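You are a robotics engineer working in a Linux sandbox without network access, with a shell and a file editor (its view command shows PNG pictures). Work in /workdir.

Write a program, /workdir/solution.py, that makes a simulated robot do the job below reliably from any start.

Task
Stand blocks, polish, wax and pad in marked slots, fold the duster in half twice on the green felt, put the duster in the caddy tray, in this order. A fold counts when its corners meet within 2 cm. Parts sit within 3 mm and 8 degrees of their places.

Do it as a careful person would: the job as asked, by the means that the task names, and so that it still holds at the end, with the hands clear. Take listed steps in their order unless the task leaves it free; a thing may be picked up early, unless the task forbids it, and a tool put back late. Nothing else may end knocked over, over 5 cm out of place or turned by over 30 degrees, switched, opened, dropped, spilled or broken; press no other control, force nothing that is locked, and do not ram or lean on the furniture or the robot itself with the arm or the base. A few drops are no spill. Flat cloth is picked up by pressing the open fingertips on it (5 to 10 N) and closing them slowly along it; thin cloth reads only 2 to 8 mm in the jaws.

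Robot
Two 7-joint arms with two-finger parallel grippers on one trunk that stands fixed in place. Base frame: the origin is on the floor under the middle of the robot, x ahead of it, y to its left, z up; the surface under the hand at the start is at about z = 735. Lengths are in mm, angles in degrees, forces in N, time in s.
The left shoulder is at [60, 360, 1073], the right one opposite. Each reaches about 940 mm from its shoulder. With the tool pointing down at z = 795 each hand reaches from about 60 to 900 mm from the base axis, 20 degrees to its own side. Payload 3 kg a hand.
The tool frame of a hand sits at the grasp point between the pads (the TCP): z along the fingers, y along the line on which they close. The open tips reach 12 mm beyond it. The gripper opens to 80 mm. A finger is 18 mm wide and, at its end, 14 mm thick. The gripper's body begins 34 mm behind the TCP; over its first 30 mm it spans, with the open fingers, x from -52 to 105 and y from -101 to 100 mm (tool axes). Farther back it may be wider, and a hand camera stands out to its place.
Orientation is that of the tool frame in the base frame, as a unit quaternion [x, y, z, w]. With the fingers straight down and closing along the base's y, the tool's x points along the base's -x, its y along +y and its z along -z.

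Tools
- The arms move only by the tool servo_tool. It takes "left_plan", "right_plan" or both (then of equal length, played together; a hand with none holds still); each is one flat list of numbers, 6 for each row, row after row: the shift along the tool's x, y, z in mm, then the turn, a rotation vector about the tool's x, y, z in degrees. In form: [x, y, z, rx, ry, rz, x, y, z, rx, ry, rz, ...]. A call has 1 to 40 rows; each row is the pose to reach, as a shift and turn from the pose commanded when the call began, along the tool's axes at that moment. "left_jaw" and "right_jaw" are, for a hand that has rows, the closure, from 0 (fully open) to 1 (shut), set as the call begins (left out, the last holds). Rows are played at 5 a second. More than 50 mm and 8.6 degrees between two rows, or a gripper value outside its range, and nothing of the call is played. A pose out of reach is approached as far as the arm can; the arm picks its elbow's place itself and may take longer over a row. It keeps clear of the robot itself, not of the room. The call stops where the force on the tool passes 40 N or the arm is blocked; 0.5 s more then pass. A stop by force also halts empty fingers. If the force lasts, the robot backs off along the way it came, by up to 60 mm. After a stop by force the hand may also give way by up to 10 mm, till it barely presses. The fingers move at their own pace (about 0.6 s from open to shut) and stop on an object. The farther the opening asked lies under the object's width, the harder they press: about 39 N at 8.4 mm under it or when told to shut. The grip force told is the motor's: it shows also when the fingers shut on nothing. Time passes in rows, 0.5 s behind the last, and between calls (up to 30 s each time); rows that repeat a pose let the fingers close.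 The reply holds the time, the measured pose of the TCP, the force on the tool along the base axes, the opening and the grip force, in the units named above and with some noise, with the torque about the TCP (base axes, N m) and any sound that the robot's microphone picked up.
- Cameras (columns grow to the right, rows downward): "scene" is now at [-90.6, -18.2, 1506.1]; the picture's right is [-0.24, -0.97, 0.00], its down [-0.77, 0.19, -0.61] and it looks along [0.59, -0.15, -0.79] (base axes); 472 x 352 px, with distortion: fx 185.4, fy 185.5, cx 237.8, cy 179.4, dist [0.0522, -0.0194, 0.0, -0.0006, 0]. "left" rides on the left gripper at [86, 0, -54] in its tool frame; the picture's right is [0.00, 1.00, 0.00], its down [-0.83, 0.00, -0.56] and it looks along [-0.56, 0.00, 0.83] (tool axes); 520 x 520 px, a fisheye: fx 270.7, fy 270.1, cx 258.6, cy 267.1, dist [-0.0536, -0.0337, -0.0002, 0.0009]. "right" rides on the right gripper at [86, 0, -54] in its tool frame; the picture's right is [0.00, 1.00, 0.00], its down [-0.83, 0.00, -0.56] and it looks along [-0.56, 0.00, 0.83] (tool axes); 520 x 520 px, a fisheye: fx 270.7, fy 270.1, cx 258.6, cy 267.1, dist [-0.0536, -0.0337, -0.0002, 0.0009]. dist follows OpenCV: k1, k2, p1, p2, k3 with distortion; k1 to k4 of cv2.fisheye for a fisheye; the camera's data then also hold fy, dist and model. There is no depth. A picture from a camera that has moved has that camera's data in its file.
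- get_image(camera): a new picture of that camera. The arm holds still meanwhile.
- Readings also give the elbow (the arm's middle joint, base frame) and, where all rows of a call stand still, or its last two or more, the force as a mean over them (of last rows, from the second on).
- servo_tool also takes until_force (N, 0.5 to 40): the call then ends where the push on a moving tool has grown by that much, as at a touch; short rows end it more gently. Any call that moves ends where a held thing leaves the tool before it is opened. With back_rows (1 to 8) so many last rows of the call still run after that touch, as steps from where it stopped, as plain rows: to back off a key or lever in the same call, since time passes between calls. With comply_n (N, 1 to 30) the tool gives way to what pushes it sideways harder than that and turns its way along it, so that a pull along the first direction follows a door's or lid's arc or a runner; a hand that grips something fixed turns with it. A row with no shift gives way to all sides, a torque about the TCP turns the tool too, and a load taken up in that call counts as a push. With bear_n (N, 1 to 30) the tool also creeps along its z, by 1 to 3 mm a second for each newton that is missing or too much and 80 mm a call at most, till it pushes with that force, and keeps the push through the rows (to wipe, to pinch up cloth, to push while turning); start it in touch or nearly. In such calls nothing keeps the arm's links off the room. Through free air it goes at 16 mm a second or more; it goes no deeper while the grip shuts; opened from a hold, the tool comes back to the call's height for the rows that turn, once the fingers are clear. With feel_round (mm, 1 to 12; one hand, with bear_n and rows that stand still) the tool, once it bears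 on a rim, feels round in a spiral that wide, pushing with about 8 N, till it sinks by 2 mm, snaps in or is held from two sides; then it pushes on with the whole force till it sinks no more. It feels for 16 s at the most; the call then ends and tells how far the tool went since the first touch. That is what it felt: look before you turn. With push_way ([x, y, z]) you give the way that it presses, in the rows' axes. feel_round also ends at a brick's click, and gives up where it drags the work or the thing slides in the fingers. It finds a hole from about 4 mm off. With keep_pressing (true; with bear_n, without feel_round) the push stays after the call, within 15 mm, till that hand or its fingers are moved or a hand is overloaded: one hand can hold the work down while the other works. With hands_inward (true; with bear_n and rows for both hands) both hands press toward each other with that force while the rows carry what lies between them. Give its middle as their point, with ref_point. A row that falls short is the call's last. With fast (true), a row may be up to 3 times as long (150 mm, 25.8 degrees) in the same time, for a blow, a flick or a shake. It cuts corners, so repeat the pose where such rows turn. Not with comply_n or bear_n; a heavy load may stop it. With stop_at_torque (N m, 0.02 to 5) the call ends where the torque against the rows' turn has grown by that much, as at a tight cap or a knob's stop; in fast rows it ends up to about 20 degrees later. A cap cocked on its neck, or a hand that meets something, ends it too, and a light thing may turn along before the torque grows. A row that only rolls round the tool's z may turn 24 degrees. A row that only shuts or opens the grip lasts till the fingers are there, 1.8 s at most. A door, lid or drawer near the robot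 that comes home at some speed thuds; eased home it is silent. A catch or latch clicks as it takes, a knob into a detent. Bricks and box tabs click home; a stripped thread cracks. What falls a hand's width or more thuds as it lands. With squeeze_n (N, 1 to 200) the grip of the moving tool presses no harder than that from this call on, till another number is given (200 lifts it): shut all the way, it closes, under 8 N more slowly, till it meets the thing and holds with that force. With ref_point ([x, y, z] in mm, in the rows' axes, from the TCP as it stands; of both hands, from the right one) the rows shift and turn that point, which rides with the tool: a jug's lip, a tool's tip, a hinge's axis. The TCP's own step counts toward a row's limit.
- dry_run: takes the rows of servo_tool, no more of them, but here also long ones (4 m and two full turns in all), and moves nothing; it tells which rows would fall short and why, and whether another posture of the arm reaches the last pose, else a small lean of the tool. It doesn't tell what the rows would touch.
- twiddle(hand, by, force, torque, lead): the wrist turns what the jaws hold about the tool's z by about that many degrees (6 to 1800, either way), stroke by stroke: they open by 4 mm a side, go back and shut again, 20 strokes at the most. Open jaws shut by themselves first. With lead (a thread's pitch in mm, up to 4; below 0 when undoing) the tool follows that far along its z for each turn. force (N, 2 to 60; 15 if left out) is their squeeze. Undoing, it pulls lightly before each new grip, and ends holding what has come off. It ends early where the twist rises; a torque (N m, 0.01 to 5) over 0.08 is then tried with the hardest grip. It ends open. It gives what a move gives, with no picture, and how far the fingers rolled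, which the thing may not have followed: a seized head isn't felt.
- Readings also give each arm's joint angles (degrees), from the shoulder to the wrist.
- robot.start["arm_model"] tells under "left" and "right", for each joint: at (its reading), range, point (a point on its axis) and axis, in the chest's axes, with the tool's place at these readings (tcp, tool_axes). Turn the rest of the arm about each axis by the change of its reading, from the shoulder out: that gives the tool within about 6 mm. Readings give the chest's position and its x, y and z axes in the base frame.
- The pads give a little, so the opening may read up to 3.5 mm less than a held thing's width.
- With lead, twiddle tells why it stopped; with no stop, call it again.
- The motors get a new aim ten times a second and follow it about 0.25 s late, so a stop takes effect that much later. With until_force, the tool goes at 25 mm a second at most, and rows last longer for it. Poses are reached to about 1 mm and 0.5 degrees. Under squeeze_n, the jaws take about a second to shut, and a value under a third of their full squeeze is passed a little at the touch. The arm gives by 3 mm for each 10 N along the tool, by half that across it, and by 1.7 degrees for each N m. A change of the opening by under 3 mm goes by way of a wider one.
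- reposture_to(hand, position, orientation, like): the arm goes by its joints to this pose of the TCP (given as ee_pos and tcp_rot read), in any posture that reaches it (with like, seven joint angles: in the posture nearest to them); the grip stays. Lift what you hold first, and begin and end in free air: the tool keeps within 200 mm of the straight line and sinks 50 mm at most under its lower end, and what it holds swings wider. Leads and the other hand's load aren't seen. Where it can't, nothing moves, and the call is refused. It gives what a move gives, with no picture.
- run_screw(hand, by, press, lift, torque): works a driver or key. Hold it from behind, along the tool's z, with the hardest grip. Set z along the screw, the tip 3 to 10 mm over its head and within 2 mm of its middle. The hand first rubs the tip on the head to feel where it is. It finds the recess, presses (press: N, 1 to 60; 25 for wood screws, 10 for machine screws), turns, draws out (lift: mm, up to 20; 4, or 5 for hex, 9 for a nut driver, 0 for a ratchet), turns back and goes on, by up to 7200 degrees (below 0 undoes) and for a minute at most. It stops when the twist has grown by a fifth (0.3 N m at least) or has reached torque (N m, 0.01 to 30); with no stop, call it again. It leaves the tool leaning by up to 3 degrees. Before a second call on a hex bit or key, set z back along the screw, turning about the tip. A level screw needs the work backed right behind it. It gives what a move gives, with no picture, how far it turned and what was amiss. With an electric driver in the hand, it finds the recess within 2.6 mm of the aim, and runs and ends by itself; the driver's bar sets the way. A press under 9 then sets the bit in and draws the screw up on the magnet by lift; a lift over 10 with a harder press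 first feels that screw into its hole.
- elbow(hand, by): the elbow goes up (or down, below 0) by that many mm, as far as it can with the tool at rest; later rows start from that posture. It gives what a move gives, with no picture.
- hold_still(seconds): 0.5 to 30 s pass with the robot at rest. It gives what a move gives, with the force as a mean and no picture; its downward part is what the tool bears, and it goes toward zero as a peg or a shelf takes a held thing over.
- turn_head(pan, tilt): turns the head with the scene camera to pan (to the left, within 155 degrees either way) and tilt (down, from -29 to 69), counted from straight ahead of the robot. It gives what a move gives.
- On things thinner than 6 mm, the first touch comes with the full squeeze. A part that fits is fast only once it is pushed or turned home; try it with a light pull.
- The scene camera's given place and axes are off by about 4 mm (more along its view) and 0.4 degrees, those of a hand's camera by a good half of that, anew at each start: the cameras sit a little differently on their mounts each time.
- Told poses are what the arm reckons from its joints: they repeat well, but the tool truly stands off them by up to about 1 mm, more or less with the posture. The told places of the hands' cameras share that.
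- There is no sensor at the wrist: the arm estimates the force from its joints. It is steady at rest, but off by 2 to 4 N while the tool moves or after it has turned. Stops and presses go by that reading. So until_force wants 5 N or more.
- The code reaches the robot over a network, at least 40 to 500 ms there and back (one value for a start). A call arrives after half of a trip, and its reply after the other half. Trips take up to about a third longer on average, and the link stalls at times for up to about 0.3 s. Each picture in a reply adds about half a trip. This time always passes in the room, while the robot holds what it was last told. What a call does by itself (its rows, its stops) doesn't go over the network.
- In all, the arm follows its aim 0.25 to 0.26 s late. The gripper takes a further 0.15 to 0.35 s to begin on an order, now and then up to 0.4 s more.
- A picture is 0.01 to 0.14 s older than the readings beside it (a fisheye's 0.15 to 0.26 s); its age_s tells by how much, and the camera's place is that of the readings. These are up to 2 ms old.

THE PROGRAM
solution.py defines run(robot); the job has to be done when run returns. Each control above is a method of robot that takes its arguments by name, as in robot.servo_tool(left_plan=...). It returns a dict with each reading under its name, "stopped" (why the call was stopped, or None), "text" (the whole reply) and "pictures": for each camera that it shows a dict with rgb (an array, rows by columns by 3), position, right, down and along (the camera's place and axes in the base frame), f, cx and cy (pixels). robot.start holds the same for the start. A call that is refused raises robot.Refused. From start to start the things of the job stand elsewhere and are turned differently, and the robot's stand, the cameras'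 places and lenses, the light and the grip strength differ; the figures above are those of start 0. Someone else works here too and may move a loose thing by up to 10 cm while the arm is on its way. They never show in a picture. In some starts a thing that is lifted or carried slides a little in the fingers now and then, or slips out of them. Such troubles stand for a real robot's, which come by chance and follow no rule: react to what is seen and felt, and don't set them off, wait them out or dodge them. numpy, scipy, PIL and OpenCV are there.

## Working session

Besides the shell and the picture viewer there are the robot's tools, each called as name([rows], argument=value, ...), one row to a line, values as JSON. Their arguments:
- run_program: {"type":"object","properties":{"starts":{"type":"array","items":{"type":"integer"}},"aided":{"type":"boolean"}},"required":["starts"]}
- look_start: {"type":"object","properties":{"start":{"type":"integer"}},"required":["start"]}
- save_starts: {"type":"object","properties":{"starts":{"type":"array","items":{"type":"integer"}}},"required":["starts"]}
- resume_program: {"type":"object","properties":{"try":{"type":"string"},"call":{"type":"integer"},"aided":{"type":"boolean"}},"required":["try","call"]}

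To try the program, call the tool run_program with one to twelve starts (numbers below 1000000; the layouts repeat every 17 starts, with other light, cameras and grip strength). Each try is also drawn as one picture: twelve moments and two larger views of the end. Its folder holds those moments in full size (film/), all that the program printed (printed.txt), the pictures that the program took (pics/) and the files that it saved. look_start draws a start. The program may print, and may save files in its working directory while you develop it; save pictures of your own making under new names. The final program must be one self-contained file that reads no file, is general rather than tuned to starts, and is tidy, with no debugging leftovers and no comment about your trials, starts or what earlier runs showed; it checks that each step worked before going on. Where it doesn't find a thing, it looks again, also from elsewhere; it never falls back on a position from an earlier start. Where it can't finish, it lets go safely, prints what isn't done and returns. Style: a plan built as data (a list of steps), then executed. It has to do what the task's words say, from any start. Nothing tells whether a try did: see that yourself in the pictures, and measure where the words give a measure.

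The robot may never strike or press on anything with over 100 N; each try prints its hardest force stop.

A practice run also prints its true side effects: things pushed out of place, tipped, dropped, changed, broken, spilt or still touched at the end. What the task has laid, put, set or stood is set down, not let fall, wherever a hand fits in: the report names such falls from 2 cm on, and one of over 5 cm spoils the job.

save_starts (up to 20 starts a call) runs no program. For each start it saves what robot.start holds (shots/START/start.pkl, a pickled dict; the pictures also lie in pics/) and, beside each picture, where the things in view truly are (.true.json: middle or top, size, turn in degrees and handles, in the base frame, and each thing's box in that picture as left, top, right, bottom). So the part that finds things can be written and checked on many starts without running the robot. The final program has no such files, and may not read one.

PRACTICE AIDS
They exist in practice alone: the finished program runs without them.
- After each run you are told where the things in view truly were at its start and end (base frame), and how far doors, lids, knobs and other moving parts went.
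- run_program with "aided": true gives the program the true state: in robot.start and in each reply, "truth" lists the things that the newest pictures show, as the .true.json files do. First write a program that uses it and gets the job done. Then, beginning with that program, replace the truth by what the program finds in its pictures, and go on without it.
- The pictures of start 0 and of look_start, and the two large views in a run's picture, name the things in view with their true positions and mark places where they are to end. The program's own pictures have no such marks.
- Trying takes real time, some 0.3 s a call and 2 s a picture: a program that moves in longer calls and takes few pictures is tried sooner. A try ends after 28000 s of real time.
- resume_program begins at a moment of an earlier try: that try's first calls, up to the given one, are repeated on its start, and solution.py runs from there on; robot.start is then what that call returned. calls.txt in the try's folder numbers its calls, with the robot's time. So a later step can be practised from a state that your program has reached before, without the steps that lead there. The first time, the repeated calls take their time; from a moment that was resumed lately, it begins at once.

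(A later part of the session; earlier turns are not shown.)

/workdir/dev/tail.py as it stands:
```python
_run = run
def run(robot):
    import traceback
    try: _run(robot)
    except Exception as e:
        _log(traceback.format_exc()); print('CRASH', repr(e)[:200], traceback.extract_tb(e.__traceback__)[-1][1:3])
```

View /tmp/m.png

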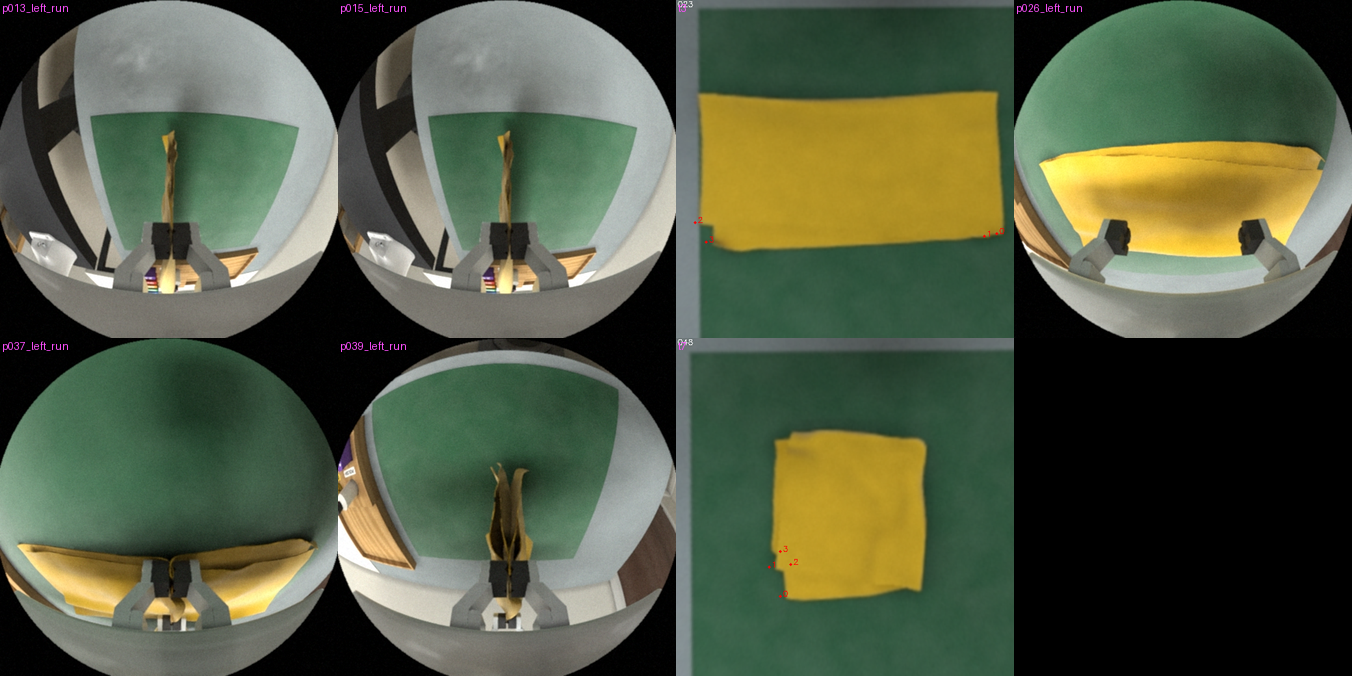

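```bash
cd /workdir; ls; ls dev dev/src; wc -l dev/src/*.py; cat dev/mk.sh
```

```text
dev
pics
runs
shots
solution.py
start0
dev:
base0.py
data.py
dbg.py
e1.py
e2.py
e3.py
ed.py
jaws.py
lib.py
mk.sh
mont.py
show.sh
sl.sh
src
t1.py
t2.py
t3.py
t4.py
t5.py
t6.py
t7.py
tail.py
top.py
vis.py
x_c.py
x_drop.py
x_e.py
x_e1.py
x_fold.py
x_parts.py
zoom.py

dev/src:
10_base.py
20_view.py
25_parts.py
30_caddy.py
40_arms.py
50_bench.py
55_stand.py
  113 dev/src/10_base.py
  233 dev/src/20_view.py
  222 dev/src/25_parts.py
  105 dev/src/30_caddy.py
  215 dev/src/40_arms.py
  242 dev/src/50_bench.py
  285 dev/src/55_stand.py
 1415 total
#!/bin/bash
# mk.sh [extra files]: builds ../solution.py from src/ plus development extras
cd /workdir/dev; python3 - "$@" <<'PY'
import glob, sys
s = '\n\n\n'.join(open(f).read().strip('\n') for f in sorted(glob.glob('src/*.py')) + sys.argv[1:] + (['tail.py'] if sys.argv[1:] else [])) + '\n'
compile(s, 'solution.py', 'exec'); open('../solution.py', 'w').write(s); print(s.count('\n'), 'lines')
PY
date
```

```bash
cd /workdir; cat dev/src/10_base.py dev/src/20_view.py
```

```text
"""Tidies a finishing bench: stands the parts in the caddy, folds the duster and lays it in the tray.

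Lengths are in mm, angles in degrees and forces in N; places are in the robot's base frame.
"""
import itertools
from dataclasses import dataclass
from functools import cache, cached_property

import cv2
import numpy as np
from scipy import ndimage
from scipy.optimize import linear_sum_assignment
from scipy.spatial.transform import Rotation

TABLE_Z = 735.0
FELT_Z = TABLE_Z + 2.0
FELT_SIDE = 370.0
UP = np.array([0.0, 0.0, 1.0])


class StepFailed(Exception):
    """A step of the plan could not be done."""


# ---------------------------------------------------------------- geometry

def turn(vector):
    return Rotation.from_rotvec(np.array(vector, float), degrees=True).as_matrix()


def turn_vector(matrix):
    return Rotation.from_matrix(matrix).as_rotvec(degrees=True)


def spin(angle):
    return turn(angle * UP)


def norm(v):
    return np.linalg.norm(v, axis=-1)


def unit(v):
    v = np.asarray(v, float)
    return v / (norm(v)[..., None] + 1e-9)


def heading(v):
    return float(np.degrees(np.arctan2(v[1], v[0])))


def way(angle):
    return np.stack([np.cos(np.radians(angle)), np.sin(np.radians(angle))], -1)


def across(v):
    return np.stack([-v[..., 1], v[..., 0]], -1)


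def wrap(angle, period=360.0):
    return (angle + period / 2) % period - period / 2


def at(xy, z):
    xy = np.asarray(xy, float)[..., :2]
    return np.concatenate([xy, np.broadcast_to(z, xy.shape[:-1])[..., None]], -1)


def grid(xs, ys):
    return np.stack(np.meshgrid(xs, ys, indexing="ij"), -1).astype(float)


def ramp(value, zero, one):
    return np.clip((value - zero) / (one - zero), 0.0, 1.0)


def box_distance(points, low, high):
    return norm(np.maximum(0.0, np.maximum(np.subtract(low, points), np.subtract(points, high))))


@dataclass
class Pose:
    """A place and the axes (columns) of a frame."""
    place: np.ndarray
    axes: np.ndarray

    def __call__(self, points):
        return np.asarray(points, float) @ self.axes.T + self.place

    def __matmul__(self, other):
        return Pose(self(other.place), self.axes @ other.axes)

    @property
    def inverse(self):
        return Pose(-self.axes.T @ self.place, self.axes.T)

    @property
    def tilt(self):
        return float(np.degrees(np.arccos(np.clip(self.axes[2, 2], -1.0, 1.0))))

    def shifted(self, by):
        return Pose(self.place + by, self.axes)

    def at_height(self, z):
        return Pose(at(self.place, z), self.axes)

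    def nudged(self, change, frame=np.eye(3)):
        """Shifted by change[:3] and turned on the spot by change[3:], both along the axes of frame."""
        return Pose(self.place + frame @ change[:3], turn(frame @ change[3:]) @ self.axes)

    def towards(self, other, share):
        twist = turn_vector(self.axes.T @ other.axes)
        return Pose(self.place + (other.place - self.place) * share, self.axes @ turn(twist * share))
# ---------------------------------------------------------------- pictures

# name: hue, hue tolerance, lowest and highest saturation
COLOURS = {
    "purple": (268, 20, 0.34, 1.0), "red": (2, 10, 0.58, 1.0), "orange": (28, 7, 0.67, 1.0),
    "green": (126, 18, 0.47, 1.0), "blue": (216, 14, 0.44, 1.0), "pink": (346, 20, 0.25, 0.52),
    "yellow": (47, 10, 0.52, 1.0), "wood": (33, 9, 0.33, 0.68), "felt": (138, 28, 0.20, 0.62),
}
FINGER = [(x, y, z) for z, half, ys in ((14, 11, (-1, 16)), (-6, 12, (-1, 20)), (-22, 14, (2, 28)), (-36, 14, (2, 28)))
          for x in (-half, half) for y in ys]


class View:
    """One picture, with the means to look up points of the room in it."""

    def __init__(self, picture, tool=None, opening=0.0, mount_error=np.zeros(6)):
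        self.rgb = np.asarray(picture["rgb"])
        self.lens = np.asarray(picture["dist"], float)
        self.fisheye = picture["model"] == "fisheye"
        self.focal = np.array([picture["f"], picture["fy"]])
        self.middle = np.array([picture["cx"], picture["cy"]])
        self.told = Pose(np.array(picture["position"], float),
                         np.array([picture["right"], picture["down"], picture["along"]], float).T)
        self.tool, self.opening = tool, opening
        self.eye = self.remounted(mount_error)
        self.colours = {}

    def remounted(self, mount_error):
        return self.told.nudged(mount_error, self.told.axes)

    def project(self, points, eye=None):
        local = (eye or self.eye).inverse(points)
        k = self.lens
        if self.fisheye:
            off = norm(local[..., :2]) + 1e-9
            angle = np.minimum(np.arctan2(off, local[..., 2]), 1.3)
            flat = local[..., :2] * (angle * np.polyval([*k[3::-1], 1.0], angle ** 2) / off)[..., None]
        else:
            flat = local[..., :2] / np.maximum(local[..., 2:], 1.0)
            flat = flat * np.polyval([k[4], k[1], k[0], 1.0], np.minimum(norm(flat) ** 2, 3.0))[..., None]
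        return flat * self.focal + self.middle

    def silhouette(self, points):
        mask = np.zeros(self.rgb.shape[:2], np.uint8)
        cv2.fillConvexPoly(mask, cv2.convexHull(self.project(points).round().astype(np.int32)), 1)
        return mask

    @cached_property
    def field(self):
        """1 in the picture, 0 on the lens's rim and on the body of the camera's own hand."""
        rows, columns = self.rgb.shape[:2]
        mask = np.ones((rows, columns), np.uint8)
        if self.fisheye:
            mask[norm(grid(np.arange(rows), np.arange(columns)) - self.middle[::-1]) > 0.955 * self.focal[0]] = 0
        if self.tool:
            brow = self.project(self.tool([(22, y, -29) for y in range(-200, 201, 10)]))
            cv2.fillPoly(mask, [np.vstack([brow, (2 * columns, rows), (-columns, rows)]).astype(np.int32)], 0)
        return cv2.erode(mask, np.ones((5, 5), np.uint8), borderValue=0).astype(np.float32)

    @cached_property
    def clear(self):
        """Like field, but also 0 on the fingers."""
        mask = self.field.copy()
        for side in (-1, 1) if self.tool else ():
            finger = self.silhouette(self.tool(np.add(FINGER, (0, self.opening / 2, 0)) * (1, side, 1)))
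            mask[cv2.dilate(finger, np.ones((5, 5), np.uint8)) > 0] = 0
        return mask

    def clear_of(self, things):
        """Like clear, but also 0 on the things, each given by points of its surface."""
        mask = self.clear.copy()
        for points in things:
            mask[cv2.dilate(self.silhouette(points), np.ones((7, 7), np.uint8)) > 0] = 0
        return mask

    @cached_property
    def hsv(self):
        """Hue, saturation and brightness, with the colour cast of the greyish things taken out."""
        smooth = cv2.GaussianBlur(self.rgb.astype(np.float32) / 255, (0, 0), 0.9)
        _, saturation, value = cv2.split(cv2.cvtColor(smooth, cv2.COLOR_RGB2HSV))
        grey = smooth[(saturation < 0.22) & (value > 0.15) & (value < 0.92)].sum(0, dtype=float) + 1.0
        return cv2.split(cv2.cvtColor(smooth * (grey.mean() / grey).astype(np.float32), cv2.COLOR_RGB2HSV))

    def colour(self, name):
        """How well each pixel suits the named colour, from 0 to 1."""
        if name not in self.colours:
            hue, saturation, value = self.hsv
            if name in COLOURS:
                middle, spread, low, high = COLOURS[name]
                suits = (ramp(abs(wrap(hue - middle)), spread + 3, spread - 2) * ramp(value, 0.04, 0.08)
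                         * ramp(saturation, low - 0.05, low + 0.04) * ramp(saturation, high + 0.06, high - 0.03))
            elif name.startswith("printed "):
                middle, spread = COLOURS[name.split()[1]][:2]
                tinted = ramp(abs(wrap(hue - middle)), spread + 6, spread) * ramp(saturation, 0.08, 0.2)
                suits = np.maximum(tinted, 0.6 * self.colour("white"))
            else:
                shade = value / (cv2.dilate(value, np.ones((31, 31), np.uint8)) + 1e-3)
                if name == "black":
                    suits = ramp(shade, 0.62, 0.45) * ramp(saturation, 0.45, 0.3)
                else:
                    suits = ramp(shade, 0.25, 0.4) * ramp(saturation, 0.32, 0.2)
            self.colours[name] = suits.astype(np.float32)
        return self.colours[name]

    @cached_property
    def tones(self):
        """Brightness and two colour differences, on a scale on which steps count alike in light and shade."""
        logs = np.log(cv2.GaussianBlur(self.rgb.astype(np.float32), (0, 0), 0.7) + 25.0)
        return logs @ np.array([[0.3, 0.5, 0.2], [1.0, -1.0, 0.0], [-0.45, -0.45, 0.9]], np.float32).T

    @cached_property
    def edges(self):
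        """Edge strength (up to 1) times the cosine and the sine of twice the edge normal's angle."""
        du, dv = (cv2.Sobel(self.tones, cv2.CV_32F, *order, scale=1 / 8) for order in ((1, 0), (0, 1)))
        doubled = cv2.GaussianBlur(np.dstack([(du * du - dv * dv).sum(2), (2 * du * dv).sum(2)]), (0, 0), 0.8)
        return (doubled / (norm(doubled)[..., None] + 0.03 ** 2)).astype(np.float32)


def sample(image, pixels):
    """The image's values at the pixels; 0 outside it."""
    flat = np.asarray(pixels, np.float32).reshape(-1, 2)
    padded = np.vstack([flat, np.zeros((256 - len(flat) % 256, 2), np.float32)]).reshape(-1, 256, 2)
    values = cv2.remap(image, padded, None, cv2.INTER_LINEAR).reshape(-1, *image.shape[2:])
    return values[:len(flat)].reshape(pixels.shape[:-1] + image.shape[2:])


def edge_offsets(view, pixels, normals, reach, brighter=None):
    """How far along its normal the likeliest edge lies from each pixel, and how distinct that edge is.

    Where brighter is set, only an edge counts at which the picture gets brighter along the normal.
    """
    steps = np.arange(-reach - 1.5, reach + 1.6, 0.5)
    line = pixels[:, None] + steps[:, None] * normals[:, None]
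    tones = np.mean([sample(view.tones, line + side * across(normals)[:, None]) for side in (-1.2, 0.0, 1.2)], 0)
    change = tones[:, 4:] - tones[:, :-4]
    strength, steps = norm(change), steps[2:-2]
    if brighter is not None:
        strength = np.where(brighter[:, None], np.maximum(change[..., 0], 0.0), strength)
    peaks = (strength[:, 1:-1] >= strength[:, :-2]) & (strength[:, 1:-1] > strength[:, 2:])
    merit = peaks * strength[:, 1:-1] / (strength[:, 1:-1] + 0.12) * np.exp(-0.7 * (steps[1:-1] / reach) ** 2)
    best, rows = merit.argmax(1) + 1, np.arange(len(pixels))
    before, peak, after = (strength[rows, best + i] for i in (-1, 0, 1))
    offsets = steps[best] + np.clip(0.25 * (after - before) / (2 * peak - before - after + 1e-9), -0.25, 0.25)
    return offsets, ramp(peak, 0.025, 0.09) * peaks[rows, best - 1]


def edge_pixels(view, pose, points, tangents):
    pixels = view.project(pose(points))
    return pixels, across(unit(view.project(pose(points + 0.1 * tangents)) - pixels))


def fit_edges(sightings, sigma, reaches):
    """Finds the change (0 give or take sigma) that lays a model's edges on those of its pictures.

    sightings(change) lists for each picture: the view, a function from a change to the edges' pixels,
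    their normals, and which of them get brighter along the normal.
    Gives the change and the share of the model's edges that the pictures bear out.
    """
    sigma = np.array(sigma, float)
    change, support = np.zeros(len(sigma)), 0.0
    free = np.flatnonzero(sigma)
    prior = np.diag(sigma[free] ** -2.0)
    for reach in reaches:
        rows = []
        for view, pixels_at, normals, brighter in sightings(change):
            if len(normals):
                pixels = pixels_at(change)
                slopes = [((pixels_at(change + 0.01 * np.eye(len(sigma))[i]) - pixels) * normals).sum(1) / 0.01
                          for i in free]
                rows.append(np.column_stack([*edge_offsets(view, pixels, normals, reach, brighter), *slopes]))
        if sum(map(len, rows)) < 12:
            return change, 0.0
        rows = np.vstack(rows)
        offsets, distinct, slopes = rows[:, 0], rows[:, 1], rows[:, 2:]
        step = np.zeros(len(free))
        for scale in np.geomspace(reach, max(reach / 5, 0.5), 6):
            weights = distinct / (1 + ((offsets - slopes @ step) / scale) ** 2) ** 2
            step = np.linalg.solve(slopes.T * weights @ slopes + prior,
                                   slopes.T @ (weights * offsets) - prior @ change[free])
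        change[free] += step
        support = float(np.mean(distinct * (abs(offsets - slopes @ step) < 1.2)))
    return change, support


def match_plan(views, z, evidence, pattern, yaws, cell=4.0):
    """Finds a level pattern at height z in front of the robot. Gives its pose and how well it matches.

    evidence(view) is an image and pattern(points) a function of the plane, both from -1 to 1.
    """
    points = at(grid(np.arange(-100, 1250, cell), np.arange(-1100, 1100, cell)), z)
    total, weight = 0.0, 0.3
    for view in views:
        pixels = view.project(points)
        seen = sample(view.clear, pixels)
        total, weight = total + seen * sample(evidence(view), pixels), weight + seen
    plan = (total / weight).astype(np.float32)
    half = int(290 / cell)
    window = grid(*[np.arange(-half, half + 1) * cell] * 2)
    matches = []
    for yaw in yaws:
        template = pattern(window @ spin(yaw)[:2, :2]).astype(np.float32)
        _, score, _, (column, row) = cv2.minMaxLoc(cv2.matchTemplate(plan, template, cv2.TM_CCORR))
        matches.append((Pose(points[row + half, column + half], spin(yaw)), score / abs(template).sum()))
    return max(matches, key=lambda match: match[1])


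def rectangle_edges(middle, size, gap=5.0):
    """Points and tangents, anticlockwise, round a level rectangle."""
    corners = np.add(middle, np.array([(1, -1), (1, 1), (-1, 1), (-1, -1)]) * size / 2)
    sides = [line_edge(at(a, 0.0), at(b, 0.0), gap) for a, b in zip(corners, np.roll(corners, -1, 0))]
    return np.vstack(sides)


def line_edge(start, end, gap=3.0):
    """Rows of a point and its tangent along a straight edge, short of its ends."""
    length, tangent = norm(end - start), unit(end - start)
    points = start + np.linspace(2.0, length - 2.0, max(2, int(length / gap)))[:, None] * tangent
    return np.hstack([points, np.broadcast_to(tangent, points.shape)])


def circle_edge(middle, radius, z=0.0, count=36):
    out = way(np.arange(count) * 360 / count)
    return np.hstack([at(middle + radius * out, z), at(across(out), 0.0)])


def find_felt(views):
    """The pose of the felt's middle, or None."""
    def pattern(points):
        off = abs(points).max(-1) - FELT_SIDE / 2
        return 1.0 * (off < 0) - 1.0 * ((off >= 0) & (off < 20))

    pose, score = match_plan(views, FELT_Z, lambda view: 2 * view.colour("felt") - 1, pattern, range(-45, 45, 3))
    return pose if score > 0.3 else None
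```

```bash
cd /workdir; cat dev/src/40_arms.py
```

```text
# ---------------------------------------------------------------- the arms

HANDS = ("left", "right")
SIDE = {"left": 1.0, "right": -1.0}
OTHER = {"left": "right", "right": "left"}
SHOULDER = {hand: np.array([60.0, 360.0 * SIDE[hand], 1073.0]) for hand in HANDS}
CAMERA = np.array([86.0, 0.0, -54.0])
FINGERS_DOWN = np.diag([-1.0, 1.0, -1.0])
TIP = 12.5
FULLY_OPEN = 80.0
TRAVEL_Z = TABLE_Z + 135.0


def tool_pose(place, yaw=0.0, pitch=0.0):
    """Fingers down, the camera looking towards yaw; pitch leans the hand that way, which lifts the camera."""
    return Pose(np.array(place, float), spin(yaw) @ FINGERS_DOWN @ turn((0.0, pitch, 0.0)))


def camera_pose(eye, yaw=0.0, pitch=0.0):
    """The tool's pose that brings its camera to eye."""
    return tool_pose(eye, yaw, pitch) @ Pose(-CAMERA, np.eye(3))


def easy_yaw(hand, place):
    """The yaw in the middle of the wrist's range."""
    return heading(place - SHOULDER[hand]) - 45.0 * SIDE[hand]


def yaw_of(hand, pose):
    """The tool's yaw, counted the way round that the wrist can go."""
    easy = easy_yaw(hand, pose.place)
    return easy + wrap(heading(pose.axes[:, 1]) - 90.0 - easy)


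def stretch(hand, pose):
    """How far the wrist is from the shoulder."""
    flange = pose((0.0, 0.0, -207.0)) - SHOULDER[hand]
    return norm(flange - 88.0 * unit(flange - (flange @ pose.axes[:, 2]) * pose.axes[:, 2]))


def in_reach(hand, pose):
    return stretch(hand, pose) < 692.0 and abs(yaw_of(hand, pose) - easy_yaw(hand, pose.place)) < 152.0


def hand_boxes(opening):
    """The hand's shape in the tool's frame: the lowest and the highest corner of each of its boxes."""
    half = opening / 2
    return [((-9.5, -half - 14, -34), (9.5, half + 14, TIP)), ((-11, -half - 20, -34), (11, half + 20, -5)),
            ((-12, -half - 27, -34), (12, half + 27, -12)), ((-23, -102, -110), (23, 102, -34)),
            ((-50, -20, -110), (0, 20, -42)), ((0, -20, -90), (92, 20, -46)), ((0, -20, -90), (105, 20, -58)),
            ((-50, -95, -250), (50, 95, -105))]


@cache
def hand_points(opening):
    return np.vstack([list(itertools.product(*(np.linspace(a, b, int((b - a) / gap) + 2)
                                               for a, b, gap in zip(low, high, (16, 16, 80)))))
                      for low, high in hand_boxes(opening)])


def hand_clearance(pose, opening, points):
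    """The least distance between the points and a hand at the pose."""
    local = pose.inverse(points)
    return min(box_distance(local, *box).min(initial=100.0) for box in hand_boxes(opening))


def line(start, end, step=40.0, twist=8.0):
    """Poses from just after start to end, at most step and twist apart."""
    count = max(norm(end.place - start.place) / step, norm(turn_vector(start.axes.T @ end.axes)) / twist, 1)
    return [start.towards(end, share) for share in np.linspace(0, 1, int(np.ceil(count)) + 1)[1:]]


def swing(hand, start, end, step=40.0):
    """Like line, but turning the way round that the wrist can go."""
    first, last = yaw_of(hand, start), yaw_of(hand, end)
    unturned = Pose(end.place, spin(first - last) @ end.axes)
    lean = norm(turn_vector(start.axes.T @ unturned.axes))
    count = int(np.ceil(max(norm(end.place - start.place) / step, (abs(last - first) + lean) / 8.2, 1)))
    return [start.towards(unturned, share).nudged(np.r_[np.zeros(5), (last - first) * share])
            for share in np.linspace(0, 1, count + 1)[1:]]


class Arms:
    """Moves the hands by poses in the base frame and keeps the latest readings."""
    ROWS = 40

    def __init__(self, robot):
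        self.robot = robot
        self.readings = dict(robot.start)
        self.mount_error = {hand: np.zeros(6) for hand in HANDS}

    def pose(self, hand):
        return Pose(np.array(self.readings[f"{hand}_ee_pos"], float),
                    Rotation.from_quat(self.readings[f"{hand}_tcp_rot"]).as_matrix())

    def opening(self, hand):
        return float(self.readings[f"{hand}_width"])

    def view(self, camera, reply):
        picture = reply["pictures"][camera]
        if camera not in HANDS:
            return View(picture)
        return View(picture, self.pose(camera), self.opening(camera), self.mount_error[camera])

    def look(self, camera):
        return self.view(camera, self.robot.get_image(camera=camera))

    def servo(self, **order):
        """One call of the servo. Gives why it stopped early, or None."""
        reply = self.robot.servo_tool(**order)
        self.readings.update(reply)
        return reply["stopped"]

    def follow(self, paths, opening=None, **options):
        """Plays a list of poses for each given hand, all in the same time. Gives why it stopped early, or None."""
        count = max(map(len, paths.values()))
        paths = {hand: self.spread([self.pose(hand), *path], count) for hand, path in paths.items()}
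        for first in range(0, count, self.ROWS):
            order = dict(options)
            for hand, path in paths.items():
                order[f"{hand}_plan"] = self.rows(*path[first:first + 1 + self.ROWS])
                if opening is not None:
                    order[f"{hand}_jaw"] = float(np.clip(1 - opening / FULLY_OPEN, 0.0, 1.0))
            stopped = self.servo(**order)
            if stopped:
                return stopped
        return None

    @staticmethod
    def rows(start, *path):
        return [float(n) for row in map(start.inverse.__matmul__, path) for n in (*row.place, *turn_vector(row.axes))]

    def can_reach(self, hand, goal):
        path = self.spread([self.pose(hand), *swing(hand, self.pose(hand), goal)], 12)
        return "every row is in reach" in self.robot.dry_run(**{f"{hand}_plan": self.rows(*path)})["text"]

    @staticmethod
    def spread(path, count):
        """The same path in count steps."""
        marks = np.linspace(0, len(path) - 1, count + 1)[:-1]
        return [path[int(mark)].towards(path[int(mark) + 1], mark % 1) for mark in marks] + path[-1:]

    def move(self, goals, step=40.0, opening=None, **options):
        """Moves each given hand straight to its goal and lets it come to rest."""
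        paths = {hand: swing(hand, self.pose(hand), goal, step) for hand, goal in goals.items()}
        count = max(map(len, paths.values()))
        return self.follow({hand: self.spread([self.pose(hand), *path], count)[1:] + path[-1:]
                            for hand, path in paths.items()}, opening, **options)

    def travel(self, goals, opening=None):
        """Takes empty hands to their goals, first rising clear of everything on the table."""
        low = {hand: self.pose(hand).at_height(TRAVEL_Z) for hand in goals if self.pose(hand).place[2] < TRAVEL_Z - 5}
        if low:
            self.move(low)
        for _ in range(2):
            self.move(goals, 45.0, opening)
            short = [hand for hand, goal in goals.items() if not self.is_at(hand, goal)]
            if not short:
                return True
            for hand in short:
                self.unwind(hand)
        return False

    def is_at(self, hand, goal):
        off = goal.inverse @ self.pose(hand)
        return norm(off.place) < 8.0 and norm(turn_vector(off.axes)) < 3.0

    def touch(self, hand, goal, force=7.0, step=5.0):
        """Moves slowly towards the goal; tells whether the hand met something on the way."""
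        return bool(self.follow({hand: line(self.pose(hand), goal, step)}, until_force=force))

    def grip(self, hands, opening, rows=1, **options):
        return self.follow({hand: [self.pose(hand)] * rows for hand in hands}, opening, **options)

    def let_go(self, hand):
        """Sets down whatever the jaws hold, opens them and lifts the hand clear."""
        if self.opening(hand) > 0.8 and self.readings[f"{hand}_grip_force"] > 2.0:
            self.touch(hand, self.pose(hand).at_height(TABLE_Z + TIP), 6.0)
            self.grip([hand], self.opening(hand) + 22.0)
        self.move({hand: self.pose(hand).at_height(max(self.pose(hand).place[2], TRAVEL_Z))}, 20.0)

    def trim(self, hand, goal):
        """Brings the hand to the goal as nearly as its joints allow."""
        for _ in range(5):
            self.move({hand: goal}, 10.0)
            off = self.pose(hand).place - goal.place
            if norm(off[:2]) < 0.3 and abs(off[2]) < 1.0:
                return

    def unwind(self, hand):
        """Brings an empty arm back into its plain posture, elbow up, high over the table."""
        self.move({hand: self.pose(hand).at_height(max(self.pose(hand).place[2], TABLE_Z + 270))})
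        goal = tool_pose(at(SHOULDER[hand] + (400, 0, 0), TABLE_Z + 290))
        try:
            self.readings.update(self.robot.reposture_to(
                hand=hand, position=goal.place.tolist(), like=[0, -15, 0, 140, 0, 55, 0],
                orientation=Rotation.from_matrix(goal.axes).as_quat().tolist()))
        except self.robot.Refused as refusal:
            print(f"The {hand} arm keeps its posture: {refusal}")

    def is_wound_up(self, hand):
        return abs(self.readings[f"{hand}_joint angles"][2]) > 75.0

    def park(self, *hands):
        """Takes hands to their own sides, out of each other's way and clear of the work."""
        goals = {hand: tool_pose((420.0, 540.0 * SIDE[hand], TABLE_Z + 270)) for hand in hands}
        away = {hand: goal for hand, goal in goals.items() if not self.is_at(hand, goal)}
        if away:
            self.travel(away)

    def make_room_for(self, hand):
        if self.pose(OTHER[hand]).place[1] * SIDE[hand] > (-250.0 if hand == "left" else -500.0):
            self.park(OTHER[hand])
        if self.is_wound_up(hand):
            self.unwind(hand)
```

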